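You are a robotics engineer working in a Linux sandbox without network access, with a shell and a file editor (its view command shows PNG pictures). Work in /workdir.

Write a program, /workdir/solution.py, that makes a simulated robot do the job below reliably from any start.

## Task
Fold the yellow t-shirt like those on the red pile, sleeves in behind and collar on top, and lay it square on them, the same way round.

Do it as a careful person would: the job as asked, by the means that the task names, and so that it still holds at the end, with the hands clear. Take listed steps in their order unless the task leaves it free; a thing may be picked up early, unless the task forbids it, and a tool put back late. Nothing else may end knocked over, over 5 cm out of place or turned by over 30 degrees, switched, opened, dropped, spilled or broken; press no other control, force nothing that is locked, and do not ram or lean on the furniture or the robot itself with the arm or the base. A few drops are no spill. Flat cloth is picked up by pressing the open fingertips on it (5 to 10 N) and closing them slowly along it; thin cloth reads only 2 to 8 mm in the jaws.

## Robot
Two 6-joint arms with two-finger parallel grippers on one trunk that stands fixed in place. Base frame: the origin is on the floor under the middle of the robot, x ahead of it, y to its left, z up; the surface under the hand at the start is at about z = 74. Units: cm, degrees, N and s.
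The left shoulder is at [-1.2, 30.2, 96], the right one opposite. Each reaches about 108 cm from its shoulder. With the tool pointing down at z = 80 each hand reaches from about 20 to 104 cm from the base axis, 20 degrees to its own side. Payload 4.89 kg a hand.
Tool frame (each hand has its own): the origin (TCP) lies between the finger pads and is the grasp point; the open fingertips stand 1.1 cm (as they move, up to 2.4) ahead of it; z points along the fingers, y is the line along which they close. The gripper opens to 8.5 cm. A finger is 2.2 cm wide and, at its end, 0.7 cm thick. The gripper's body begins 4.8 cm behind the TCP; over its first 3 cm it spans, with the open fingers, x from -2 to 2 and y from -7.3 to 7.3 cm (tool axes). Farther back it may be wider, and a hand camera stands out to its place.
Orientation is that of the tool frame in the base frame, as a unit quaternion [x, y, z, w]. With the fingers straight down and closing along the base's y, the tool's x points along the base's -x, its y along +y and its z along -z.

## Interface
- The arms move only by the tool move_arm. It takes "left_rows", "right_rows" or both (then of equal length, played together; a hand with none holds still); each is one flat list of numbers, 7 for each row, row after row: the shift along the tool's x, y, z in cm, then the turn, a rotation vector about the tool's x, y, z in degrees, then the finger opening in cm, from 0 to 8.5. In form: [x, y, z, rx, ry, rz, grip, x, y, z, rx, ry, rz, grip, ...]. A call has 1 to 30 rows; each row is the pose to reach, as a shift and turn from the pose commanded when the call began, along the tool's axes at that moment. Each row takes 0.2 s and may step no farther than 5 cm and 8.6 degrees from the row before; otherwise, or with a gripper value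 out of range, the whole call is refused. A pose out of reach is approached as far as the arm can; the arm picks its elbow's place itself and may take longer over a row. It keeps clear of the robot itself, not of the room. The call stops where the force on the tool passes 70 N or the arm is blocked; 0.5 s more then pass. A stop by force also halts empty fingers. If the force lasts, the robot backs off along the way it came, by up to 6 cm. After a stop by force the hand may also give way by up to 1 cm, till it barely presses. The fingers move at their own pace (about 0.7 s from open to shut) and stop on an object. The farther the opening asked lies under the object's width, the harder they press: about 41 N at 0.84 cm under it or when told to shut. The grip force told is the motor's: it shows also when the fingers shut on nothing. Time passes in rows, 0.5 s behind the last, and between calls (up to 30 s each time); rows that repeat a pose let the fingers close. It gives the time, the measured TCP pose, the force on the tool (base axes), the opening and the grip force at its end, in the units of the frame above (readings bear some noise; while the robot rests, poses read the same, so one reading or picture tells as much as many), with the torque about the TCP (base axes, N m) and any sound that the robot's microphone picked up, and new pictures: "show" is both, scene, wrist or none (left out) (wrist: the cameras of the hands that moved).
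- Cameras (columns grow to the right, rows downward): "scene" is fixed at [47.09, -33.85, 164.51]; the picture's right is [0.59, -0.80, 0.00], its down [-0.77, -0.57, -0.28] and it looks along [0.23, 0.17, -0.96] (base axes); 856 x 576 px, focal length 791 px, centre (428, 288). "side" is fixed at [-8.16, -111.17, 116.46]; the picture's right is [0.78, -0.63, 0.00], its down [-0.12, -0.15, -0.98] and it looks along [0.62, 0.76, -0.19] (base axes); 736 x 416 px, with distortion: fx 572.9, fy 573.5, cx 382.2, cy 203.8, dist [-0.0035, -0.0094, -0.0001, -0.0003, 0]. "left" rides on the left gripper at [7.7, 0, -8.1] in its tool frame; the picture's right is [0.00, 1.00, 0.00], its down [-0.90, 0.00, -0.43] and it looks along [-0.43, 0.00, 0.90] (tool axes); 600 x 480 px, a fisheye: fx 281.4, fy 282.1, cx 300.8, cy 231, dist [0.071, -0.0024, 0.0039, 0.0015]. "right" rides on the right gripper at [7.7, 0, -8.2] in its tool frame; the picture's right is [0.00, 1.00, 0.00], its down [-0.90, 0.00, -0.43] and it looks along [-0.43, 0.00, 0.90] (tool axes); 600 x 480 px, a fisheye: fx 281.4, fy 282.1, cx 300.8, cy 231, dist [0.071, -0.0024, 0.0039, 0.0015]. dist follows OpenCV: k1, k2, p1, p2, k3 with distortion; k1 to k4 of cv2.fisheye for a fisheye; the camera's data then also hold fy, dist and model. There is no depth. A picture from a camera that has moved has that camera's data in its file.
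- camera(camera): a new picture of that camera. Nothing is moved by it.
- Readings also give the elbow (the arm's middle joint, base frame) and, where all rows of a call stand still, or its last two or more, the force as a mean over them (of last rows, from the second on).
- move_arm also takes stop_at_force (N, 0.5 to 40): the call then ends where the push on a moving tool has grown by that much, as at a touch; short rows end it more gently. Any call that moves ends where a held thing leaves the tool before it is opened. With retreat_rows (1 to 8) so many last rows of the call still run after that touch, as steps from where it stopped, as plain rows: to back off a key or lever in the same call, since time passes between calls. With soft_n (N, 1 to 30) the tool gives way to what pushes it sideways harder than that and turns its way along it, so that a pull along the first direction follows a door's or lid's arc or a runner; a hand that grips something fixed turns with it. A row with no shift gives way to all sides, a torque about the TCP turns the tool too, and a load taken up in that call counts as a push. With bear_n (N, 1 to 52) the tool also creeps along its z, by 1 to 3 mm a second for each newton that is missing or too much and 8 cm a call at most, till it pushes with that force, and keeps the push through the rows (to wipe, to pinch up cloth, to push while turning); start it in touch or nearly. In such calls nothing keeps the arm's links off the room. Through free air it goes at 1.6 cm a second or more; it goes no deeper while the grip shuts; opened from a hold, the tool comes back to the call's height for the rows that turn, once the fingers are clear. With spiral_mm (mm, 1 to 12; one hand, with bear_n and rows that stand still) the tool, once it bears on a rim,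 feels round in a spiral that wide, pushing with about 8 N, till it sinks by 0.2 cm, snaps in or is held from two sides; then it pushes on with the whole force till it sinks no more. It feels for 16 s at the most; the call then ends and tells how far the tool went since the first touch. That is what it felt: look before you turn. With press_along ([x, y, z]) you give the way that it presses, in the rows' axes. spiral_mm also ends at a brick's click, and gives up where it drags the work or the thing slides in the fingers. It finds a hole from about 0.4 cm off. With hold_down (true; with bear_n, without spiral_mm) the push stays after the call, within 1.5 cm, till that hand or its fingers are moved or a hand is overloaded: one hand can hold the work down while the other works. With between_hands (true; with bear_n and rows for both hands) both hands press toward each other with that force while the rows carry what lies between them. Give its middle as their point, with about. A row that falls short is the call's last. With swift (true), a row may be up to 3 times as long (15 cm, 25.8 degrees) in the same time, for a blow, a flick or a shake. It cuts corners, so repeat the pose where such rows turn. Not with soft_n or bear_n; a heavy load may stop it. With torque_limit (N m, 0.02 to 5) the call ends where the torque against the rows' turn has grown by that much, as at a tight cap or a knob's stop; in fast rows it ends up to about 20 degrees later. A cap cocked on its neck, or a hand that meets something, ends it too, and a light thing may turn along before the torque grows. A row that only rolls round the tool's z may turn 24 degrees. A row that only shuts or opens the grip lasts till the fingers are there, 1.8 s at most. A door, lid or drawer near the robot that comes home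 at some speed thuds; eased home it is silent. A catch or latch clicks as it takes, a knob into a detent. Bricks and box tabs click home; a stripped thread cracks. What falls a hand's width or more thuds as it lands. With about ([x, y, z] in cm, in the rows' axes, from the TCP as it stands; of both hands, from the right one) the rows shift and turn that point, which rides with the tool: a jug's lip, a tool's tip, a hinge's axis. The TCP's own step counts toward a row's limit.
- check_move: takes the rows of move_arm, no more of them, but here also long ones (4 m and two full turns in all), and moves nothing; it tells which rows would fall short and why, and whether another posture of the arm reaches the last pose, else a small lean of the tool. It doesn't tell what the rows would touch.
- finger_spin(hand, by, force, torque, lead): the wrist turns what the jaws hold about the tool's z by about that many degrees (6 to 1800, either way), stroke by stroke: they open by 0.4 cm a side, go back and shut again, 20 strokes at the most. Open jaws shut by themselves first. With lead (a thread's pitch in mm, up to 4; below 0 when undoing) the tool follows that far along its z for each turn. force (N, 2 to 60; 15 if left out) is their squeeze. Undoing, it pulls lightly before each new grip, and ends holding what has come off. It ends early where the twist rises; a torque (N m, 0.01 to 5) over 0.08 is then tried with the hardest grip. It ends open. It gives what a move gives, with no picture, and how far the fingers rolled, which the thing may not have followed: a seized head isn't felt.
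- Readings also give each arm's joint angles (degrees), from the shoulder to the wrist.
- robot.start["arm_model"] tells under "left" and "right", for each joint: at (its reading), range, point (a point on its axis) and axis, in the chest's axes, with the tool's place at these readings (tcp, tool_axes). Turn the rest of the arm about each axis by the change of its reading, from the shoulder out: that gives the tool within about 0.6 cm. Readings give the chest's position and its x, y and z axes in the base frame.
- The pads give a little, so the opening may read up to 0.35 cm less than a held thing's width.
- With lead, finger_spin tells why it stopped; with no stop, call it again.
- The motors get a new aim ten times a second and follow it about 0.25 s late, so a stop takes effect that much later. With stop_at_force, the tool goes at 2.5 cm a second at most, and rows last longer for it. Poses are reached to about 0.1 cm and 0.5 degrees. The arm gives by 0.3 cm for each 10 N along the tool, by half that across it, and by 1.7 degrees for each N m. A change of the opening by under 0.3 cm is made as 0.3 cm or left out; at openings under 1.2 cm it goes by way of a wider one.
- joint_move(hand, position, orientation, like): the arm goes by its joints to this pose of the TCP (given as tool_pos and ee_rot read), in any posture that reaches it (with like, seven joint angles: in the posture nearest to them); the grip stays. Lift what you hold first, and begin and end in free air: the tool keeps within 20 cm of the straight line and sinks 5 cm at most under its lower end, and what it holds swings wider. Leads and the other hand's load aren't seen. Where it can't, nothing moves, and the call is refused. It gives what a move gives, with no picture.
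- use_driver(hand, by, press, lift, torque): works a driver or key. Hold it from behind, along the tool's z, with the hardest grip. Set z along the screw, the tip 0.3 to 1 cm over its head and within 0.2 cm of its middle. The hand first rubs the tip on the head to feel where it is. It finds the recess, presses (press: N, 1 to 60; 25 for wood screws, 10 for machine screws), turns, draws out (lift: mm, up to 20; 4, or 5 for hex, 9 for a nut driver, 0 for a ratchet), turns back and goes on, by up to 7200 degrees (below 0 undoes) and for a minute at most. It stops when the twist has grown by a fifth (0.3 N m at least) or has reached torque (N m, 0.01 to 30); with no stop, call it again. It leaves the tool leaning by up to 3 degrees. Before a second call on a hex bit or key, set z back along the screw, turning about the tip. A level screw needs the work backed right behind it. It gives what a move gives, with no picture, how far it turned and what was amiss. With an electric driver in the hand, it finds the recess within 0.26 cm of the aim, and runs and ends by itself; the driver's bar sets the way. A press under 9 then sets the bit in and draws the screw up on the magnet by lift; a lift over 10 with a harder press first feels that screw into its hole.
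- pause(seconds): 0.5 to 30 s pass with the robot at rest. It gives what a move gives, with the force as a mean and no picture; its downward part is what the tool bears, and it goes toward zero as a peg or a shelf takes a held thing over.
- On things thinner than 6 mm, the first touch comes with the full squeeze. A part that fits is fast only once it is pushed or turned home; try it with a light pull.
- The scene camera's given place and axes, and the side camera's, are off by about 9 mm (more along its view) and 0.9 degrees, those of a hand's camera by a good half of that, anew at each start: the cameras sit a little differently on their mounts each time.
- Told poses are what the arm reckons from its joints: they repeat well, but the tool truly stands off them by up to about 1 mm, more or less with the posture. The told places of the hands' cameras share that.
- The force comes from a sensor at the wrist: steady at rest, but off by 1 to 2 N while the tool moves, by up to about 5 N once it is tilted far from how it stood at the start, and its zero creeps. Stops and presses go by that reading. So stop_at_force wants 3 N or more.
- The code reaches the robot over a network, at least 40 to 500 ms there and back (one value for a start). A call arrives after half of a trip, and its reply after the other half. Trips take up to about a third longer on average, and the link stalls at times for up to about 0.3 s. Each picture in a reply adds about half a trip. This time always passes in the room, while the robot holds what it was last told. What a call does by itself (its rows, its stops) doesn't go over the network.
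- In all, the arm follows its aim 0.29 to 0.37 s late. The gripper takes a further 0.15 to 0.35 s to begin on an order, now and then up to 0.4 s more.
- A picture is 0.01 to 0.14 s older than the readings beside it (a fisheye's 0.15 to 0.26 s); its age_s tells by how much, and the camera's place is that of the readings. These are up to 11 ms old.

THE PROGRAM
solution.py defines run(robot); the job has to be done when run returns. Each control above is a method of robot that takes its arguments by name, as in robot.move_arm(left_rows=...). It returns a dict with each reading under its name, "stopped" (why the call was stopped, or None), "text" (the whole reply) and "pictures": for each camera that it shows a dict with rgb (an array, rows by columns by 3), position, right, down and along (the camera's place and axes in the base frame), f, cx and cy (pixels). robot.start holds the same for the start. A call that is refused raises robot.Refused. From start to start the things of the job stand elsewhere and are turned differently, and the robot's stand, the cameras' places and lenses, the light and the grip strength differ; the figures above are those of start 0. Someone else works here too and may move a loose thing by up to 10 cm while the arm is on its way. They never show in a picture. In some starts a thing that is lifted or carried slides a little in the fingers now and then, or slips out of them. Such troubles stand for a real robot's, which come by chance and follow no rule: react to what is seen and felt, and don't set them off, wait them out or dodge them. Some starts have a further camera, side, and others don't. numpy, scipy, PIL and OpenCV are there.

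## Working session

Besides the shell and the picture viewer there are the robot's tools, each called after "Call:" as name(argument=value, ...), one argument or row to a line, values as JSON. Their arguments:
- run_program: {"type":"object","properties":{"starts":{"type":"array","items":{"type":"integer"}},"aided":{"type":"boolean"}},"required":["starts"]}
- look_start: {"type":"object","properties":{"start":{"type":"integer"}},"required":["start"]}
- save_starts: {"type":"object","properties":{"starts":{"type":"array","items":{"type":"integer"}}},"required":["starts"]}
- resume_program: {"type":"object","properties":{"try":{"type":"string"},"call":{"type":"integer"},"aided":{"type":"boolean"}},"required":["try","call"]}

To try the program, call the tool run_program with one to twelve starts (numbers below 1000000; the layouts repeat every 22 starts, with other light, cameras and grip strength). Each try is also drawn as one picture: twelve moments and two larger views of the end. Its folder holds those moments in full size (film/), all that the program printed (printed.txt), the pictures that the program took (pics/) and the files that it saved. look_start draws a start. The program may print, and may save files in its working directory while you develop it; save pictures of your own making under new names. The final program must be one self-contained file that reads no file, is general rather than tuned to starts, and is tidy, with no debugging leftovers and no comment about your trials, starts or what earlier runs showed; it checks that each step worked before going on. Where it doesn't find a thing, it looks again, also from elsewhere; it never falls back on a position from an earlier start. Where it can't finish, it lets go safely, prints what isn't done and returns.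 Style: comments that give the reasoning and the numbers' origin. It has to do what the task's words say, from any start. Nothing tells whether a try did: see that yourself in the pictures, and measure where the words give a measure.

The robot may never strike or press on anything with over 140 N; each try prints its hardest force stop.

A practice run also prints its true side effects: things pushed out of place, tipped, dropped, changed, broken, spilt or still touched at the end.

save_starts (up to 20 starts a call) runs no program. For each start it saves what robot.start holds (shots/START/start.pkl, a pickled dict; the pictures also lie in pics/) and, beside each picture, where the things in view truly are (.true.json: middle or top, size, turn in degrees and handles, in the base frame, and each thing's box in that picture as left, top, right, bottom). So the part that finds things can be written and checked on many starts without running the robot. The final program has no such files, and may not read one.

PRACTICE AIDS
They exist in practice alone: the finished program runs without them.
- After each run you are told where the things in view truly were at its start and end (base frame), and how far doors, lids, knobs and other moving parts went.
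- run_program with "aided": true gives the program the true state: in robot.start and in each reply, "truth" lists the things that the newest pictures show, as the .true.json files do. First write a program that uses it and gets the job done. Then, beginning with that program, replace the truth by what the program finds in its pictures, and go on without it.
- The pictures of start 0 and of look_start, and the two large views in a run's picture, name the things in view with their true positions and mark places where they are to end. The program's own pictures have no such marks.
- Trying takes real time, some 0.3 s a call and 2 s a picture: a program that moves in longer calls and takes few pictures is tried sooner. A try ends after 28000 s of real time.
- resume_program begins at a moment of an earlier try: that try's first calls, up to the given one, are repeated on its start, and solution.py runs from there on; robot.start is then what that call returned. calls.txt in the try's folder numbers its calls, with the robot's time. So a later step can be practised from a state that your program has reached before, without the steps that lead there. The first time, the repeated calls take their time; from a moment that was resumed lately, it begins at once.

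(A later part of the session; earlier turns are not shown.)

```bash
cd /workdir && cat src/e_spread.py
```

```text
# ---------------------------------------------------------------- spreading

class Spreader(Hands):
    """Turns a heap into a shirt that lies flat on its face, hem toward the robot.

    Hung from any point, the shirt's lowest point is a corner. Hung from a cuff,
    that is the far hem corner; hung from both, it is the other cuff, which
    shares a side seam with that hem corner. Held by this pair the shirt hangs
    flat, and is laid down like a tablecloth.
    """

    DIAGONAL = norm(Layout.CUFF + Layout.HEM)
    LEFT_REACH = 21.0   # how far into the table the left hand can pinch, leaning by 30 degrees
    # The ways of the hem corner and the cuff in laying the shirt down, 35.5 cm apart, which leaves
    # the seam just slack. They begin as high as the shirt hangs and end by the wall, so the far side
    # is dragged straight over the last 5 cm. Drawing back toward the robot unfolds the collar.
    LAYING = [((44, 12, 49), (50, 46.5, 57)), ((50, 14, 47), (60, 48, 54)), ((47, 13, 35), (53, 47.5, 42)),
              ((36, 10.5, 21), (38, 45.5, 27)), ((24, 8, 9), (22, 43, 12)), ((17, 7, 4), (12, 42, 5)),
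              ((12.5, 6, 2.5), (5.2, 41, 2.5))]

    def spread(self):
        """Returns the layout, once the shirt lies smooth and face down."""
        for laid in range(8):
            view = self.look()
            layout = Layout(view)
            log("layout", layout.origin, angle_of(layout.axis), layout.top_misfit, layout.misfits, layout.sleeves, layout.face_up, view.area(view.shirt()))  # DEV
            # A smooth shirt fits its pattern to about 1 cm. The far side may be rumpled: folding draws it out.
            smooth = layout.top_misfit < 1.35 + 0.05 * laid and layout.fits(-1, 2.8) and layout.fits(1, 4.0)
            # Taking the far side turns the shirt over; by the wall the hands must lean, and pinch less neatly.
            sides = [side for side in (1, -1) if self.can_take(layout, side)]
            if len(sides) == 2 and smooth and not layout.face_up and layout.axis[1] > 0.97:
                return layout
            if sides:
                self.pinch_side(layout, sides[0])
            else:
                self.take_from_heap(view)
            self.lay_out()
        raise Trouble("the shirt wouldn't lie flat")

    def can_take(self, layout, side):
        """Whether two thirds of the shirt lie open, with a side's two corners a seam apart and within reach."""
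        if layout.area < 1130 or layout.sleeves[side] < 19 or layout.edge(side, 4, 4) < 8:
            return False
        hem, cuff = layout.place(list(layout.holds(side).values()))
        return 0.5 < hem[1] < 17 and 29 < norm(cuff - hem) < 41

    def pinch_side(self, layout, side, opening=Hands.PINCH):
        spots = {h: layout.place(spot) for h, spot in layout.holds(side).items()}
        spots["left"] += layout.axis * max(0.0, 1.8 - spots["left"][1])   # the fingers must land on the table
        for xy in spots.values():
            xy += side * left_of(layout.axis) * max(0.0, self.CLEAR - self.pile.beyond(xy))
        spots = {h: (xy, self.front_for(h, xy, layout.axis, either=False)) for h, xy in spots.items()}
        self.pinch(opening, **spots)
        return spots

    def take_from_heap(self, view):
        """Ends with a hem corner in the left hand and the cuff of the same side in the right."""
        tip = self.lowest_tip(view)
        for _ in range(5):
            if not (tip and self.pick(tip)):
                self.grab()
            tip, length = self.trail(self.DIAGONAL)
            if length > 36 and tip.place[1] > self.LEFT_REACH - 4:
                tip, length = self.trail(length + 1)
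            if length < 36 or tip.place[1] > self.LEFT_REACH:
                # That hold was far from any corner, but the trailing end is one.
                self.run(self.go(right=self.pose("right", tip.place + 0.6 * length * heading(60), 6), left=self.parked(), ease=2))
                self.release("right")
                continue
            spot = tip.place - 1.1 * tip.out
            self.pinch(left=(spot, self.front_for("left", spot, heading(np.clip(angle_of(-tip.out), 65, 115)), False)))
            corners = self.third_corners(length)
            near = [corner for corner, along in corners if along < length / 2]
            if length > self.DIAGONAL - 7:
                tip = corners[0][0]
                if tip in near:
                    # Closing across the cuff's edge, and turning back from there, leaves the sleeve untwisted.
                    self.pinch(right=(tip.place - 1.6 * tip.out, heading(angle_of(tip.out) + 55)))
                    return
                # The cuff hung nearer the right hand, which so had the hem: begin again from this cuff.
            else:
                # From a hem corner the whole shoulder hangs about equally low, and the collar may trail.
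                # Then a cuff has hung under the left hand.
                tip = near[0] if near else corners[0][0]
            self.run(self.go(left=self.pose("left", self.tips("left")[:2] + (2, 3), 4)))
            self.release("left")
        raise Trouble("no two corners of the shirt were found")

    def free_tips(self, view):
        """Tips where the hand has room beside the wall, the table's edge and the pile."""
        return [t for t in find_tips(view.outline(view.shirt()))
                if t.place[0] > 7 and t.place[1] > 2 and self.pile.beyond(t.place) > self.CLEAR]

    def lowest_tip(self, view):
        """The heap's likeliest corner: the sharpest of those that lie flat, as a fold's open end does not."""
        ring = view.outline(view.shirt())
        middle = np.maximum(ring.mean(0), (20, 8))
        pictures = []
        for aside in (-8, 8):
            self.look_at(middle + (aside, 3), np.clip(1.2 * np.ptp(ring[:, 1]), 26, 50))
            pictures.append(self.rig.picture("right"))
        near = TopView(pictures[1], middle - 40, middle + 40, 0.0, 8.0)
        show(near)  # DEV
        tips = sorted(self.free_tips(near), key=lambda t: -t.turn)[:5]
        if not tips:
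            return None
        places = np.array([triangulate(pictures[1], pictures[0], tip.place) for tip in tips])
        log("tips", [(p, round(t.turn)) for t, p in zip(tips, places)])  # DEV
        # A corner turns by about 90 degrees; a centimetre of height counts as much as 20 of them.
        best = np.argmax([min(t.turn, 95) - 20 * max(0.0, z - np.percentile(places[:, 2], 25)) for t, z in zip(tips, places[:, 2])])
        return Tip(places[best, :2], tips[best].out, tips[best].turn)

    def pick(self, tip):
        """Pinch a tip with the right hand, after a last close look in case the shirt has moved; False on a miss."""
        front = self.front_for("right", tip.place, tip.out)
        self.look_at(tip.place + 2 * tip.out + 2 * front, 16, front, left=self.parked())
        try:
            tip = self.close_tip("right", tip)
            spot = tip.place - 1.1 * tip.out
            if self.pile.beyond(spot) > self.CLEAR:
                self.pinch(right=(spot, self.front_for("right", spot, front, either=False)))
        except Trouble as trouble:
            print("taking the shirt elsewhere:", trouble)
        return self.holds("right")

    def grab(self):
        """Pinch the shirt where it is broadest, also on the pile, with the height found by touch."""
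        def broadest(view):
            # Over the pile's edge, only one finger would bear on the cloth.
            free = (view.grid > (6, 1)).all(2) & (abs(self.pile.beyond(view.grid)) > 3)
            return view.peak(view.depth(view.shirt() & free))

        self.look_at(broadest(self.look()) + (0, 6), 34)
        xy = broadest(self.view("right", z=2.0))
        floor = self.feel(xy, 2 + self.pile_top * (self.pile.beyond(xy) < 0))
        self.pinch(floor=floor, right=(xy, self.front_for("right", xy, heading(90))))
        # Straight up, so that the shirt doesn't drag the pile along.
        self.run(self.go(right=self.pose("right", xy, 40, self.front("right")), ease=2))

    def trail(self, expected):
        """Hang the shirt from the right hand and draw it out; returns the trailing corner and its distance."""
        here, height = self.tips("right")[:2], max(12, self.tips("right")[2])
        # If it hangs as long as expected, the corner ends within the left hand's reach.
        # The shirt passes to the left of the pile.
        start, way = np.array([24.0, 3.5]), heading(60)
        middle = np.array([32.0, 18.0])   # should the shirt slip, it falls well inside the table
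        high = expected + 8
        self.run(self.go(right=[self.pose("right", here, height, self.front("right")),
                                self.pose("right", (here + middle) / 2, 40, heading(150)),
                                self.pose("right", middle, high - 3, heading(150)),
                                self.pose("right", start, high, heading(150))], left=self.parked(), ease=6))
        # The hand goes aside faster than down, so the lower end trails from its first touch and can't bunch up.
        self.run(self.go(right=[self.pose("right", start + 3 * way, high - 6, heading(150)),
                                self.pose("right", start + 0.385 * expected * way, 0.79 * expected, heading(150)),
                                self.pose("right", start + 0.77 * expected * way, 0.475 * expected, heading(120)),
                                self.pose("right", start + (expected + 4) * way, 15)],
                         left=[self.parked(), self.parked(), self.pose("left", start + (7, -12), 28),
                               self.pose("left", start + (6, 2), 24)], ease=3).wait(1), look=True)
        view = self.view("left", start + 15 * way, 28)
        tip = min(find_tips(view.outline(view.shirt())), key=lambda t: t.place @ way)
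        length = norm(self.tips("right") - at(tip.place, 0))
        log("trail", tip.place, tip.out, tip.turn, length)  # DEV
        return tip, length

    def third_corners(self, length):
        """Hang the shirt from both hands and lay it toward the wall; the right hand then lets go.

        Returns the trailing corners, the lowest first, and how far from the left hand's end each hung.
        """
        way = heading(80)

        def both(x, z):
            # A shorter hold leaves room on the table for a sleeve that sticks out past the left hand.
            left = np.array([x, np.clip(self.DIAGONAL - length, 1, 9)])
            return self.poses(left=(left, z), right=(left + (length - 1) * way, z, heading(100)))

        self.run(self.go(**through(both(34, 22), both(37, 42)), ease=4).wait(1))
        self.run(self.go(**through(both(31, 32), both(16, 14)), ease=3).grip(right=OPEN))
        self.look_at((44, 26), 34)
        view = self.view("right")
        tips = find_tips(view.outline(view.shirt()))
        places = np.array([(tip.place - self.tips("left")[:2]) @ sides_of(way) for tip in tips])
        order = np.argsort(-places[:, 0])
        log("third", [(tips[i].place, round(tips[i].turn), places[i]) for i in order])  # DEV
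        return [(tips[i], places[i, 1]) for i in order if places[i, 0] > 0.45 * places[order[0], 0]]

    def lay_out(self):
        """Hang the shirt from the held side, and lay it down toward the wall."""
        middle = (self.tips("left")[0] + self.LAYING[0][0][0]) / 2
        lifted = self.poses(left=((middle, 7), 28), right=((middle + 6, 38), 34, heading(60)))
        steps = [self.poses(left=(hem[:2], hem[2]), right=(cuff[:2], cuff[2], heading(95))) for hem, cuff in self.LAYING]
        self.run(self.go(**through(lifted, *steps[:2]), ease=5).wait(2))
        self.run(self.go(**through(*steps[2:]), ease=3))
        self.release("left", "right")
```

```bash
cd /workdir && cat src/f_fold.py devhooks.py
```

```text
# ---------------------------------------------------------------- folding and stacking

class Folder(Spreader):
    """Folds the sides in and the hem up, then turns the packet over on to the pile."""

    OVERHANG = 7.3   # of the fold, past the table's edge; any more would hang straight down
    NIP = 3.0        # a fold bears little weight, and a smaller pleat leaves less of a lump
    NEAT = 2.5       # the task's allowance in size and place
    axis = heading(90)   # from the hem to the collar, as last seen

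    def half_widths(self):
        """At the hem, which ends underneath and must stay hidden, and at the cuff, which must cross the middle."""
        return {"left": self.pile.width / 2 - 0.9, "right": self.pile.width / 2 - 0.3}

    def fold_right(self):
        layout = self.spread()
        # Drawn 8 cm from the wall, the other side can be pinched with upright hands.
        room = self.pile.beyond(layout.place(np.linspace(Layout.HEM, Layout.HALF[5], 12))).min()
        self.fold_side(layout, 1, self.half_widths(), np.clip(room - 3, 2, 8))

    def fold_left(self):
        layout = Layout(self.look(), (-1,))
        halves = self.half_widths()
        right = {"left": layout.edge(1, 4), "right": layout.edge(1, Layout.CUFF[1])}
        log("layout", layout.origin, angle_of(layout.axis), layout.misfits, layout.sleeves, right, halves)  # DEV
        error = right["right"] - halves["right"]
        if not layout.fits(-1, 3.5) or abs(error) > 3.2:
            raise Spoilt("the first side isn't folded straight")
        # Half of the first fold's error goes into the width, and half into the collar's place.
        # The outer sleeve draws its shoulder in when the packet hangs, so this side is left wider.
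        extra = {"left": 0.5, "right": 1.1}
        self.fold_side(layout, -1, {h: 2 * halves[h] - right[h] + error / 2 + extra[h] for h in halves})

    def fold_side(self, layout, side, halves, draw=0.0):
        """Carry the hem corner and the cuff over the fold's line in low arcs, after drawing them outward."""
        spots = self.pinch_side(layout, side, self.NIP)
        (hem, hem_front), (cuff, cuff_front) = spots.values()
        out, steps = -side * left_of(layout.axis), []
        if draw > 0:
            def drawn(hem, share, z):
                """Raised cloth sags, and so draws the shirt by a quarter of its height more."""
                return self.poses(left=(hem + out * (share * draw - z / 4), z, hem_front),
                                  right=(cuff + out * (share * draw - z / 8 - 1.3), z / 2 + 5.2, cuff_front))

            # Wherever a rumple had left the hem corner, it goes where the pattern has it.
            proper = layout.place(Layout.HEM + Layout.INSIDE)
            steps = [drawn(hem, 0, 4), drawn((hem + proper) / 2, 0.6, 6), drawn(proper, 1, 1.5), drawn(proper, 1, 1.5)]
            spots["left"] = proper, hem_front
            halves = dict(halves, left=halves["left"] - 0.7)   # the hem stretches, and follows less far
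        # The pinch gathers a little of the way.
        # With a radius under 2.2 cm the hem's narrow flap wouldn't turn over.
        radius = {h: max(2.2, (xy - layout.origin) @ out - halves[h] - 0.4) for h, (xy, _) in spots.items()}
        # A taut side seam would drag the armpit over too far, and a slack one would leave the waist wide.
        # It lies right with the pinches 33 cm apart, less what jaws that close aslant have gathered from it.
        apart = (cuff - spots["left"][0]) @ layout.axis + abs(hem_front @ out) + abs(cuff_front @ out)
        drop = {"left": 0.0, "right": np.clip(apart - 33, -0.5, 5)}
        log("fold", spots, radius, drop, draw)  # DEV

        def swung(a):
            return self.poses(**{h: (xy + out * (draw - radius[h] * (1 - math.cos(a))) - layout.axis * drop[h] * math.sin(a / 2),
                                     min(0.9 * radius[h] + 0.5, 7) * math.sin(a) + 1.3 * a / math.pi, front)
                                 for h, (xy, front) in spots.items()})

        steps += [swung(a) for a in np.radians(range(60 if steps else 30, 181, 30))]
        self.run(self.go(**through(*steps), speed=18, ease=2))
        self.release("left", "right", sweep=-4.5 * out, right=1.3)

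    def fold_half(self):
        """Draw the strip toward the robot by its hem, and fold that up over the table's edge."""
        view = self.look()
        strip = Box(view.outline(view.shirt()), heading(90))
        axis = self.axis = strip.axis
        log("strip", strip.centre, angle_of(axis), strip.width, strip.length, strip.beyond(strip.ring).max(), strip.beyond(strip.ring).min())  # DEV
        show(view, [], [strip.corners()])  # DEV
        if (abs(strip.width - self.pile.width) > self.NEAT + 0.7 or abs(strip.length - Layout.COLLAR[1]) > 4
                or strip.beyond(strip.ring).max() > 3 or axis[1] < 0.93):
            raise Spoilt("the sides aren't folded to the pile's width")
        spots = {}
        for hand, side in (("left", -1), ("right", 1)):
            inward = side * left_of(axis)
            corner = strip.ring[np.argmax(strip.ring @ (-inward - axis))]
            hem = (strip.ring[abs((strip.ring - corner) @ inward - 1.7) < 1.1] @ axis).min()
            # The near finger lands on the hem's very edge, as a stub left hanging would curl under.
            spots[hand] = (corner + 1.7 * inward + (hem - corner @ axis + self.PINCH / 2 + 0.1) * axis, inward)
        self.pinch(**spots)
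        collar, length = strip.point(0, 1), self.pile.length + 1.3
        # Where the collar has to stop, and where the fold then comes to lie.
        stop = collar - axis * (collar[1] / axis[1] - length + self.OVERHANG)
        fold = stop - length * axis
        # From the fold to each pinch, less what the pinch gathers and the fold's roundness.
        flap = {h: (collar - xy) @ axis - length - 3.1 for h, (xy, _) in spots.items()}
        log("half", spots, stop, flap)  # DEV

        def both(share, extra, z):
            return self.poses(**{h: (xy + axis * ((fold - xy) @ axis + share * flap[h] + extra), z, front)
                                 for h, (xy, front) in spots.items()})

        # The hem is drawn high, or the strip's own weight would pull it off the table.
        # From 20 cm up it sags in a chain's curve that is 10 cm longer than it is wide.
        start = (spots["left"][0] - fold) @ axis
        self.run(self.go(**through(both(0, start - 2, 6), both(0, start - 9, 14), both(-1, 6.6, 20)), speed=18, ease=3))
        self.run(self.go(**through(both(0, -3, 23), both(0.35, 0, 21.5), both(0.7, 0, 14), both(0.92, 0, 7), both(1, 0, 2.8)),
                         speed=20, ease=2))
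        self.release("left", "right", sweep=4.5 * axis, left=2.0, right=2.0)

    def jaws(self, xy, z, axis, tilt, front):
        """The right hand leaning along an axis with one finger above the other; less, if the arm has no room."""
        def leaned(t):
            return self.arms["right"].pose(at(xy, z) - TIP * leaning(t, axis), leaning(t, axis), front)

        return self.first_with_room("right", map(leaned, np.arange(tilt, -30, -2)))

    def stack(self):
        """Clamp the packet's overhanging fold, hang it, turn it round, and lay it on the pile collar first."""
        self.run(self.go(left=self.pose("left", (30, -48), 34), right=self.pose("right", (45, 15), 30), grip=OPEN, ease=2))
        self.measure_pile(self.pile.centre)
        spot, axis, hang = self.find_clamp()
        side = left_of(axis)
        # The overhang droops 4 cm. The open lower fingertip, 2.5 cm behind and 3.7 cm under the shut ones' place,
        # passes beneath it to 0.9 cm from the table, and swings it up and out.
        before, *scoop = (self.jaws(spot + x * axis, z, axis, 73, side) for x, z in ((-7, -2), (1.1, -0.9), (0, 2.7)))
        self.run(self.go(right=[self.jaws(spot - 12 * axis, 20, axis, 35, side), before], ease=2)
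                 .go(right=scoop[0], speed=12).wait(1).go(right=scoop[1], speed=10).wait(1))
        self.run(self.rig.plan().grip(right=0.0), look=True)
        if not self.holds("right"):
            self.run(self.go(right=before, grip=OPEN))
            raise Trouble("the jaws missed the packet")
        # Lifted with a leaning hand, the packet's wings would fall forward into pleats. So the hand swings
        # past upright while the far half still lies flat. Ways and heights are shares of the hanging length.
        lift = ((0.06, 0.3, 45), (0.24, 0.5, 12), (0.55, 0.68, -25), (0.85, 0.88, -15), (0.95, 1.0, 0), (0.95, 1.3, 0))
        self.run(self.go(right=[self.jaws(spot + x * hang * axis, z * hang, axis, tilt, side) for x, z, tilt in lift],
                         speed=14, ease=2))
        self.lay_on_pile(hang)

    def find_clamp(self):
        """Where the fingertips go on the packet, its direction, and the length that will hang from them."""
        self.look_at((26, 10), 36)
        view = self.view("right", (30, 10), (34, 26), 1.5, 8.0)
        if view.area(view.shirt()) < 200:
            raise Spoilt("the packet is no longer at the table's edge")
        packet = Box(view.outline(view.shirt()), self.axis)
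        # The strip showed its direction better. More than 5 degrees aslant, the arm would meet the robot's body.
        axis = heading(np.clip((2 * angle_of(self.axis) + angle_of(packet.axis)) / 3, 85, 95))
        edge = near_edge(view, packet.centre[0])
        # Shut this far in, the jaws hold the sleeves too; from a shallow hold the hanging packet rolls up.
        spot = packet.centre + axis * (edge + 0.5 - packet.centre[1]) / axis[1]
        depth, hang = (spot - packet.point(0, -1)) @ axis, (packet.point(0, 1) - spot) @ axis
        log("packet", packet.centre, angle_of(axis), packet.width, packet.length, packet.beyond(packet.ring).max(), "edge", edge, depth, hang)  # DEV
        show(view, [spot], [packet.corners()])  # DEV
        if abs(packet.width - self.pile.width) > self.NEAT + 0.7 or abs(hang + self.OVERHANG - 1 - self.pile.length) > 3 or depth < 2:
            raise Spoilt("the packet isn't folded to the pile's size")
        return spot, axis, hang

    def lay_on_pile(self, hang):
        pile, top = self.pile, self.pile_top

        def above(run, z, tilt):
            """`run` is the way from the pile's collar end toward the robot."""
            return self.jaws(pile.point(0, 1) - pile.axis * run, top + z, pile.axis, tilt, -left_of(pile.axis))

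        # The packet's lower end hangs 2.5 cm nearer the robot than the fingers.
        hover = above(-2.6, hang + 4, 0)
        halfway = self.pose("right", (self.tips("right")[:2] + hover[:2]) / 2, top + hang + 5)
        self.run(self.go(right=[halfway, hover], ease=6).wait(2), look=True)
        if self.follow_pile():
            self.run(self.go(right=above(-2.6, hang + 4, 0), ease=6).wait(1))
        # The collar touches down before the hand leans, or the shoulders would curl under. A nearly taut arc
        # then leaves no crease. Leaning by over 50 degrees would bring the knuckles down on the pile.
        arc = ((-0.09, 0.97, 0), (0.15, 0.9, 15), (0.38, 0.78, 35), (0.62, 0.6, 48), (0.85, 0.36, 50))
        path = [above(run * hang, z * hang, tilt) for run, z, tilt in arc] + [above(hang + 1.5, 1.5, 50)]
        self.run(self.go(right=path, speed=14, ease=2))
        self.run(self.rig.plan().grip(right=3.0).go(right=[above(pile.length + 3.5, 4, 44), above(pile.length + 5.5, 12, 20)], speed=12))

    def inspect(self):
        """While there is time for two more goes, 0.3 cm of the allowance is kept for errors of measurement."""
        self.look_at(self.pile.centre + (0, 6), self.pile_top + 26)
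        view = self.view("right", self.pile.centre, 24, self.pile_top + 1.2, 10.0)
        if view.area(view.shirt()) < 100:
            raise Spoilt("the shirt isn't on the pile")
        found = faults(view, self.pile, self.NEAT - 0.3 * (self.rig.time() < self.DEADLINE / 2))
        if found:
            too_late = self.rig.time() > self.DEADLINE - 200
            raise (Lost if too_late else Spoilt)("the shirt is on the pile, but not neat, for " + " and ".join(found))

    def do_job(self):
        """Each step first looks whether the one before it worked; after a mishap it is tried again."""
        steps = [self.survey, self.fold_right, self.fold_left, self.fold_half, self.stack, self.inspect]
        done = 0
        for attempt in range(20):
            try:
                if attempt and done:
                    self.let_go()
                for step in steps[done:]:
                    step()
                    done += 1
                return
            except Lost:
                raise
            except Exception as trouble:   # also a refused move, or an outline that no shape can be fitted to
                print("trying again:", trouble)
                log("TROUBLE", trouble, "" if isinstance(trouble, Trouble) else __import__("traceback").format_exc())  # DEV
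                if isinstance(trouble, Spoilt) or any(map(self.holds, self.arms)):
                    done = min(done, 1)
        raise Lost("too many steps went wrong")


def run(robot):
    folder = Folder(robot)
    try:
        folder.do_job()
        print("The yellow shirt lies folded on the pile.")
    except Lost as reason:
        print("Not done: the yellow shirt doesn't lie neatly folded on the pile, as", reason)
        if any(map(folder.holds, folder.arms)):
            try:
                folder.let_go()
            except (Trouble, robot.Refused) as trouble:
                print("Letting go of the shirt failed too:", trouble)
import os, time, re, pickle
_F=[]; _init=Hands.__init__
def _i(self,robot): _init(self,robot); _F.append(self)
Hands.__init__=_i
_t0=time.time(); _log=open('log.txt','a'); _n=[0]
np.set_printoptions(precision=1,suppress=True,linewidth=200)
START=int((re.search(r'start(\d+)',os.getcwd()) or [0,0])[1])
Rig.force=lambda self,hand: np.array(self.now[hand + '_ft_force']) @ self.frame
def log(*a): print(*a,file=_log,flush=True)
def note(rig,stopped,plan):
    o=['t%.1f rt%d rows%d'%(rig.now['time_s'],time.time()-_t0,sum(len(l['left']) for l in plan.legs))]
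    for h in rig.arms:
        z=rig.axes(h)[:,2]
        o+=[h[0],rig.tcp(h)+TIP*z,'tilt%d roll%d w%.2f'%(math.degrees(math.acos(min(1,-z[2]))),rig.pose(h)[6],rig.width(h)),'F',rig.force(h)]
    log(*o,stopped or '')
    for h in plan.used:
        if norm(plan.state[h][:3]-rig.tcp(h))>1: log('   SHORT',h,plan.state[h][:3],rig.tcp(h),' | '.join(l for l in rig.now['text'].split('\n') if not re.match(r'(time_s|left_|right_|chest|truth)',l))[:400])
    extra=[l for l in rig.now['text'].split('\n') if not re.match(r'(time_s|left|right|chest|truth)',l)]
    if extra and not stopped: log('   TEXT',' | '.join(extra)[:300])
    for t in rig.now.get('truth') or []:
        if 'yellow' in t['name']: log('   truth',*((np.array(t['own_corners']+[t['neck']])-rig.origin)@rig.frame),t['lies_open'],t['top_z'])
    if _F and rig.origin[2]:
        np.savez('frame.npz',o=rig.origin,f=rig.frame)
        f=_F[0]; pickle.dump(dict(o=rig.origin,f=rig.frame,shift=rig.camera_shift,top=f.pile_top,pile=f.pile and f.pile.__dict__),open('state.pkl','wb'))
def show(view,marks=(),lines=()):
    im=view.rgb.copy(); im[~view.seen]=im[~view.seen]//2
    for x in range(-10,110,10):
        for y in range(-10,70,10): cv2.circle(im,tuple(view.cells((x,y)).astype(int)),1,(255,255,255),-1)
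    for m in marks: cv2.circle(im,tuple(view.cells(m).astype(int)),3,(255,0,255),1)
    for l in lines: cv2.polylines(im,[view.cells(l).astype(np.int32)],True,(0,0,255),1)
    _n[0]+=1; cv2.imwrite('top%02d.png'%_n[0],im[::-1,:,::-1])

def resumed(robot,run):
    f=Folder(robot); z=pickle.load(open(f'/workdir/runs/{run}/state.pkl','rb')); f.rig.set_frame(z['o'],z['f']); f.rig.camera_shift=z['shift']; f.pile_top=z['top']
    f.pile=Box.__new__(Box); f.pile.__dict__.update(z['pile']); return f
RUN=int((re.search(r'/(\d+)_',os.getcwd()) or [0,0])[1])
```

Call:
run_program(
  starts=[100,101,102,103],
  aided=true,
)

```text
start 100: the program ran to its end; ended at 538 s after 122 calls; force stops 0; side effects: none; picture: runs/048_start100/film.png
truly, at the start (base frame, cm): yellow t-shirt middle [66.1, -39.2, 76.6], its own corners (two of the hem, then the upper outer ends) [[60.1, -39.3, 74.6], [64.3, -35.9, 74.2], [65.7, -42.7, 74.1], [71.3, -25.6, 74.7]], the middle of its top edge [71.2, -37.1, 74.2], 20% lying open; folded red t-shirt middle [50.7, -80.0, 77.1], turned -130.0 degrees; folded red t-shirt middle [51.5, -81.2, 75.0], turned -132.0 degrees
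truly, at the end (base frame, cm): yellow t-shirt middle [79.4, -41.4, 74.5], its own corners (two of the hem, then the upper outer ends) [[57.7, -32.8, 74.2], [74.5, -14.0, 74.4], [105.6, -34.9, 74.6], [70.4, -61.3, 74.7]], the middle of its top edge [92.0, -57.9, 74.2], 89% lying open; table caddy leaflet middle [101.1, -76.9, 87.3], turned -135.0 degrees
trying again: the shirt slipped from the right hand
Not done: the yellow shirt doesn't lie neatly folded on the pile, as too much time has gone

start 101: the program ran to its end; ended at 584 s after 131 calls; force stops 0; side effects: none; picture: runs/048_start101/film.png
truly, at the start (base frame, cm): yellow t-shirt middle [74.4, -40.3, 76.6], its own corners (two of the hem, then the upper outer ends) [[69.0, -37.7, 74.6], [74.3, -36.6, 74.2], [72.5, -43.2, 74.1], [85.3, -30.6, 74.7]], the middle of its top edge [79.9, -40.8, 74.2], 20% lying open; folded red t-shirt middle [53.0, -67.1, 77.1], turned -125.0 degrees; folded red t-shirt middle [54.0, -68.0, 75.0], turned -128.0 degrees
truly, at the end (base frame, cm): yellow t-shirt middle [83.0, -36.0, 74.9], its own corners (two of the hem, then the upper outer ends) [[61.7, -24.0, 74.2], [78.2, -9.8, 74.8], [106.5, -28.0, 75.8], [71.8, -59.1, 74.1]], the middle of its top edge [95.8, -51.5, 74.2], 77% lying open; table caddy leaflet middle [104.6, -73.4, 87.3], turned -135.0 degrees
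trying again: no two corners of the shirt were found
Not done: the yellow shirt doesn't lie neatly folded on the pile, as too much time has gone

start 102: the program ran to its end; ended at 561 s after 129 calls; force stops 0; side effects: none; picture: runs/048_start102/film.png
truly, at the start (base frame, cm): yellow t-shirt middle [79.8, -39.4, 76.6], its own corners (two of the hem, then the upper outer ends) [[74.2, -37.4, 74.6], [79.3, -35.7, 74.2], [78.3, -42.5, 74.1], [89.5, -28.5, 74.7]], the middle of its top edge [85.3, -39.3, 74.2], 20% lying open; folded red t-shirt middle [64.1, -69.4, 77.1], turned -115.0 degrees; folded red t-shirt middle [65.1, -70.3, 75.0], turned -117.0 degrees
truly, at the end (base frame, cm): yellow t-shirt middle [95.0, -36.9, 75.2], its own corners (two of the hem, then the upper outer ends) [[95.5, -61.3, 75.1], [73.6, -36.9, 74.2], [82.4, -16.8, 75.0], [112.3, -53.9, 75.9]], the middle of its top edge [92.3, -36.2, 75.4], 50% lying open
final [-2.4 -0.7 -1.   0.9] -3.1 -0.1 {'its size': 3.1, 'its edges': 2.4, 'its place': 1.4, 'a part that sticks out': 1.4, 'its corners': 2.9, 'creases': 0.7, 'a hidden front': 5.1, 'its collar': 3.0}
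trying again: the shirt is on the pile, but not neat, for its size
trying again: no two corners of the shirt were found
Not done: the yellow shirt doesn't lie neatly folded on the pile, as too much time has gone

start 103: the program ran to its end; ended at 537 s after 140 calls; force stops 0; side effects: none; picture: runs/048_start103/film.png
truly, at the start (base frame, cm): yellow t-shirt middle [77.1, -35.9, 76.6], its own corners (two of the hem, then the upper outer ends) [[72.1, -32.8, 74.6], [77.4, -32.2, 74.2], [75.0, -38.6, 74.1], [88.9, -27.3, 74.7]], the middle of its top edge [82.6, -36.9, 74.2], 20% lying open
truly, at the end (base frame, cm): yellow t-shirt middle [82.5, -39.0, 74.8], its own corners (two of the hem, then the upper outer ends) [[65.2, -40.7, 74.2], [71.8, -62.7, 74.2], [95.4, -51.6, 74.1], [77.2, -14.3, 76.1]], the middle of its top edge [100.2, -31.3, 74.8], 76% lying open
trying again: no two corners of the shirt were found
taking the shirt elsewhere: an arm fell short of its aim
trying again: the shirt slipped from the right hand
taking the shirt elsewhere: an arm fell short of its aim
trying again: the shirt slipped from the right hand
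taking the shirt elsewhere: an arm fell short of its aim
trying again: the shirt slipped from the right hand
taking the shirt elsewhere: an arm fell short of its aim
trying again: the shirt slipped from the right hand
taking the shirt elsewhere: an arm fell short of its aim
trying again: the shirt slipped from the right hand
taking the shirt elsewhere: an arm fell short of its aim
trying again: the shirt slipped from the right hand
Not done: the yellow shirt doesn't lie neatly folded on the pile, as too much time has gone
```

```bash
cd /workdir; cat lg.sh; for s in 100 101; do echo == $s; sh lg.sh 048_start$s 230 | grep -v '^t[0-9]'; done
```

```text
# compact log: lg.sh RUN [from-line-regex]
sed -E -e 's/ rt[0-9]+ rows[0-9]+//' -e 's/F \[[^]]*\]//g' -e 's/np.float64//g' -e 's/array//g' -e 's/([0-9]\.[0-9])[0-9]{3,}/\1/g' -e 's/ +/ /g' -e 's/\[ /[/g' -e 's/tilt/t/g' -e 's/roll/r/g' runs/$1/log.txt | grep -v "${3:- truth}" | cut -c1-${2:-170}
== 100
 SHORT right [45.6 42.6 -0.6] [45.7 42.6 2.4] right joints allow a turn about the tool's z of: [150.0, -190.0] | stopped in row 11 (right hand): the force on the tool changed by as much as was asked; the commanded pose now lies on
table [79.2 -2.9 74. ] camera [-0.3 0.7] [([73.9, 36.3]), ([74.4, 34.9])]
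 SHORT right [74.2 35.6 3.4] [74.2 35.6 6.5] right joints allow a turn about the tool's z of: [180.0, -160.0] | stopped in row 9 (right hand): the force on the tool changed by as much as was asked; the commanded pose now lies on t
height -0.1 [74.2 35.5] [74.1 35.5]
pile 4.1 [74.1 35.5] 96.2 20.2 22.9
follow [462.4 440.1] [0.2 -0.5]
layout [28.7 -20.3] 78.6 3.4 {-1: (27.2), 1: (29.8)} {-1: (13.1), 1: (10.1)} False 346.04
follow [464.6 441.1] [0.2 -0.2]
 SHORT right [34.6 18.4 1.4] [34.6 18.4 4.5] right joints allow a turn about the tool's z of: [140.0, -210.0] | stopped in row 10 (right hand): the force on the tool changed by as much as was asked; the commanded pose now lies on 
trail [45.9 36.6] [0.1 -1. ] 137.7 24.7
trail [31.2 26.2] [-0.6 -0.8] 78.6 38.9
trail [23.5 14.3] [-0.7 -0.7] 73.8 38.2
third [(([32.5, 30.6]), 47, ([12.6, 24.2])), (([29.9, 47.3]), 122, ([7.1, 40.2])), (([17.8, 9.3]), 65, ([1.7, 0.7])), (([16.9, 49. ]), 61, ([-6. , 39.7])), (([9.6, 27.6]), 59, ([-9.5, 17.3])), (([7. , 18.9]), 130, ([-10.5, 8.3])),
trail [19.4 26.7] [-0.8 -0.6] 60.6 46.3
trail [13.3 24. ] [-1. -0.3] 65.4 46.0
trail [42.6 17.3] [-0.6 -0.8] 65.5 41.3
trail [33.6 7.6] [-0.6 -0.8] 70.7 41.3
third [(([42.9, 43.8]), 80, ([20.4, 39. ])), (([36.1, 12.4]), 57, ([19.1, 6.9])), (([23.1, 49. ]), 60, ([-0. , 40.6])), (([12.4, 7.9]), 68, ([-3.4, -1.7])), (([18.5, 49. ]), 88, ([-4.6, 39.8])), (([12.7, 34.8]), 54, ([-7.8, 24.9])
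trail [20.6 20.9] [-0.9 -0.4] 80.0 49.2
trail [17.6 16.9] [-0.9 -0.4] 57.8 49.5
third [(([29.4, 12.1]), 42, ([11.8, 9. ])), (([33.2, 36.1]), 37, ([11.5, 33.3])), (([21.4, 4.8]), 39, ([5.2, 0.4])), (([24.3, 48.9]), 73, ([0.4, 44.3])), (([19.8, 49.1]), 48, ([-4. , 43.8])), (([5. , -1.6]), 102, ([-9.8, -8.7])), 
 SHORT right [60.1 47.5 56.6] [59.6 48. 55.9] left joints allow a turn about the tool's z of: [190.0, -10.0] | right joints allow a turn about the tool's z of: [170.0, -170.0] | stopped in row 26 (right hand): the held thing left 
TROUBLE the shirt slipped from the right hand 
follow [466.3 442.1] [0. -0.2]
layout [18.9 -14.6] 61.9 4.8 {-1: (21.3), 1: (29.0)} {-1: (12.1), 1: (11.1)} False 395.08
tips [(([41.1, 13. , -0.7]), 124), (([17.2, 11.8, 3.2]), 103), (([46.9, 14.2, 1. ]), 86), (([21.1, 7.5, 0.2]), 36)]
trail [41. 39.3] [-0.9 -0.5] 77.0 24.7
trail [22.4 21.1] [-0.9 -0.5] 70.3 47.9
trail [20. 14.5] [-1. -0.3] 82.7 48.3
third [(([37.2, 38.2]), 72, ([15.3, 34.9])), (([28.4, 16. ]), 56, ([10.5, 11.6])), (([23.8, 48.9]), 70, ([0.3, 43.1])), (([8.6, -1.9]), 61, ([-5.8, -9.6])), (([16.9, 49. ]), 84, ([-6.5, 42. ])), (([3.8, -1.3]), 100, ([-10.7, -9.8]
trail [30.2 8.7] [-0.4 -0.9] 76.9 53.2
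third [(([39.2, 13.7]), 77, ([20.8, 15.9])), (([37.1, 37.3]), 56, ([14.6, 38.8])), (([30.3, 13.8]), 37, ([12. , 14.5])), (([26.8, 53.1]), 134, ([1.8, 52.6])), (([20.3, 49. ]), 86, ([-3.9, 47.4])), (([2.6, -1.8]), 76, ([-12.5, -5.7
 SHORT right [60.1 47.5 56.6] [59.9 48. 55.7] left joints allow a turn about the tool's z of: [190.0, -20.0] | right joints allow a turn about the tool's z of: [170.0, -170.0]
follow [465.3 443.1] [0.5 -0.2]
layout [26.4 3.2] 89.7 2.0 {-1: (1.7), 1: (2.2)} {-1: (24.8), 1: (23.4)} False 1573.08
follow [466.4 443.9] [0.2 -0.2]
layout [25.1 4.8] 92.1 0.5 {-1: (0.8), 1: (1.4)} {-1: (21.0), 1: (25.7)} True 1646.04
== 101
 SHORT right [46.2 45. -0.6] [46.2 44.9 2.3] right joints allow a turn about the tool's z of: [150.0, -190.0] | stopped in row 11 (right hand): the force on the tool changed by as much as was asked; the commanded pose now lies on 
table [82. 1.4 74. ] camera [0.2 -0.2] [([69.4, 27.4]), ([69.1, 27.8])]
 SHORT right [69.3 27.6 3.4] [69.2 27.5 6.5] right joints allow a turn about the tool's z of: [170.0, -170.0] | stopped in row 9 (right hand): the force on the tool changed by as much as was asked; the commanded pose now lies on t
height 0.7 [69.1 27.5] [69.4 27.3]
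pile 4.1 [69.3 27.4] 99.7 20.2 22.9
follow [465. 438.3] [-0.2 0. ]
layout [13.6 -7.5] 58.2 5.1 {-1: (28.5), 1: (28.6)} {-1: (11.1), 1: (12.8)} False 348.12
tips [(([48.2, 24.2, 2.7]), 99), (([20.1, 23.7, 1.1]), 89), (([37.6, 11.5, 0.9]), 80), (([32.4, 35.1, 0.6]), 71), (([42.1, 14.7, 1.5]), 63)]
tips [(([48.2, 24.3, 2.8]), 100), (([37.4, 11.5, 1. ]), 80), (([32.1, 35.1, 0.7]), 72), (([42.2, 14.9, 1.5]), 62), (([27. , 15.9, 0.6]), 49)]
trail [27. 30.9] [-0.8 -0.7] 63.4 38.3
trail [17.6 17.1] [-0.9 -0.5] 81.2 39.7
third [(([32.5, 20.7]), 60, ([14.1, 14.4])), (([27.5, 27.4]), 41, ([8. , 20.2])), (([26. , 49.9]), 103, ([2.6, 42.1])), (([17.5, 50.4]), 96, ([-5.8, 41.1])), (([3.8, 1.6]), 124, ([-10.9, -9.3])), (([2.8, 7. ]), 65, ([-12.8, -4.2])
trail [36.3 15.3] [-0.4 -0.9] 76.1 45.2
third [(([35.6, 14.9]), 72, ([18.4, 9.1])), (([38.9, 48.4]), 74, ([15.8, 42.7])), (([16.1, 14.5]), 38, ([-0.8, 5.4])), (([11.9, 9.6]), 56, ([-4.1, -0.2])), (([15. , 50.2]), 74, ([-8.1, 40.3])), (([9.5, 36.3]), 57, ([-11.1, 25.7]))
trail [29.7 17. ] [0.1 -1. ] 91.4 46.7
third [(([33.7, 32.1]), 81, ([13. , 26.7])), (([31. , 37.1]), 59, ([9.5, 31.2])), (([22.4, 9.9]), 44, ([5.8, 2.9])), (([21.6, 48.5]), 63, ([-1.7, 40.7])), (([17.1, 50.3]), 90, ([-6.5, 41.8])), (([5.7, 4. ]), 38, ([-9.7, -5.8])), (
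trail [27.7 18.1] [-0.2 -1. ] 73.9 47.0
trail [26.2 10.4] [-0.3 -1. ] 68.0 47.3
third [(([35.6, 16.3]), 55, ([17.8, 12.2])), (([38.6, 49.5]), 77, ([15. , 45.4])), (([18.1, 50.1]), 99, ([-5.3, 42.4])), (([5. , 2.9]), 70, ([-10. , -6.3])), (([2. , 4.1]), 83, ([-13.3, -5.7]))]
trail [25.6 20.7] [-0.2 -1. ] 43.6 46.0
trail [13. 21.6] [-1. -0.1] 66.4 47.3
TROUBLE no two corners of the shirt were found 
follow [465.8 439.2] [-0.2 0. ]
layout [20.7 2.9] 74.8 5.5 {-1: (12.9), 1: (15.0)} {-1: (5.7), 1: (17.2)} False 665.04
tips [(([26.3, 48.3, 0.8]), 94), (([32. , 15.1, 4.9]), 70), (([45.6, 40.4, 1.9]), 69), (([13.6, 19.2, 2.5]), 67), (([19.1, 13.4, -1. ]), 57)]
trail [34.1 18.1] [-0.6 -0.8] 75.7 44.0
trail [26.8 9.2] [-0.8 -0.6] 71.8 45.3
third [(([30.2, 24.1]), 58, ([11.2, 17.3])), (([25.8, 50. ]), 102, ([2.5, 42.1])), (([19.5, 49. ]), 79, ([-3.6, 39.9])), (([4.8, 4.8]), 56, ([-10.4, -6.1])), (([2.7, 12. ]), 43, ([-13.7, 0.6])), (([1. , 5.5]), 112, ([-14.2, -6.1])
trail [25.1 21.3] [-0.8 -0.7] 88.2 46.0
trail [20.5 15. ] [-0.7 -0.7] 83.3 46.1
third [(([38.5, 17.4]), 88, ([20.7, 12.7])), (([34.9, 51.7]), 73, ([11.1, 45.8])), (([10.6, 8.9]), 36, ([-5.3, -0.5])), (([17.4, 50.2]), 85, ([-5.8, 41.3])), (([5.3, 3.7]), 92, ([-9.7, -6.6])), (([0.8, 4.7]), 105, ([-14.2, -6.4]))
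trail [20.8 24.6] [-0.9 -0.5] 64.3 46.6
trail [16. 17.5] [-0.9 -0.5] 66.8 47.8
third [(([34.7, 36. ]), 80, ([13.3, 31.7])), (([29.3, 12. ]), 46, ([12.1, 7.1])), (([21.1, 3.6]), 51, ([5.5, -2.6])), (([22.8, 48.1]), 52, ([-0.5, 41.6])), (([16.6, 50.2]), 86, ([-6.9, 42.5])), (([4.4, -1.2]), 123, ([-10.1, -10.2]
trail [23.6 18.3] [-1. -0.1] 76.2 49.3
trail [19.5 11.5] [-0.9 -0.4] 78.4 52.4
third [(([37.5, 12.9]), 73, ([19.2, 14.1])), (([34.4, 36.5]), 49, ([12.1, 36.8])), (([28.1, 12. ]), 66, ([10.2, 11.6])), (([27.4, 49.7]), 89, ([3. , 48.5])), (([19.1, 48.9]), 76, ([-5.1, 46.3])), (([2.3, -1.9]), 73, ([-12.8, -6.6]
```

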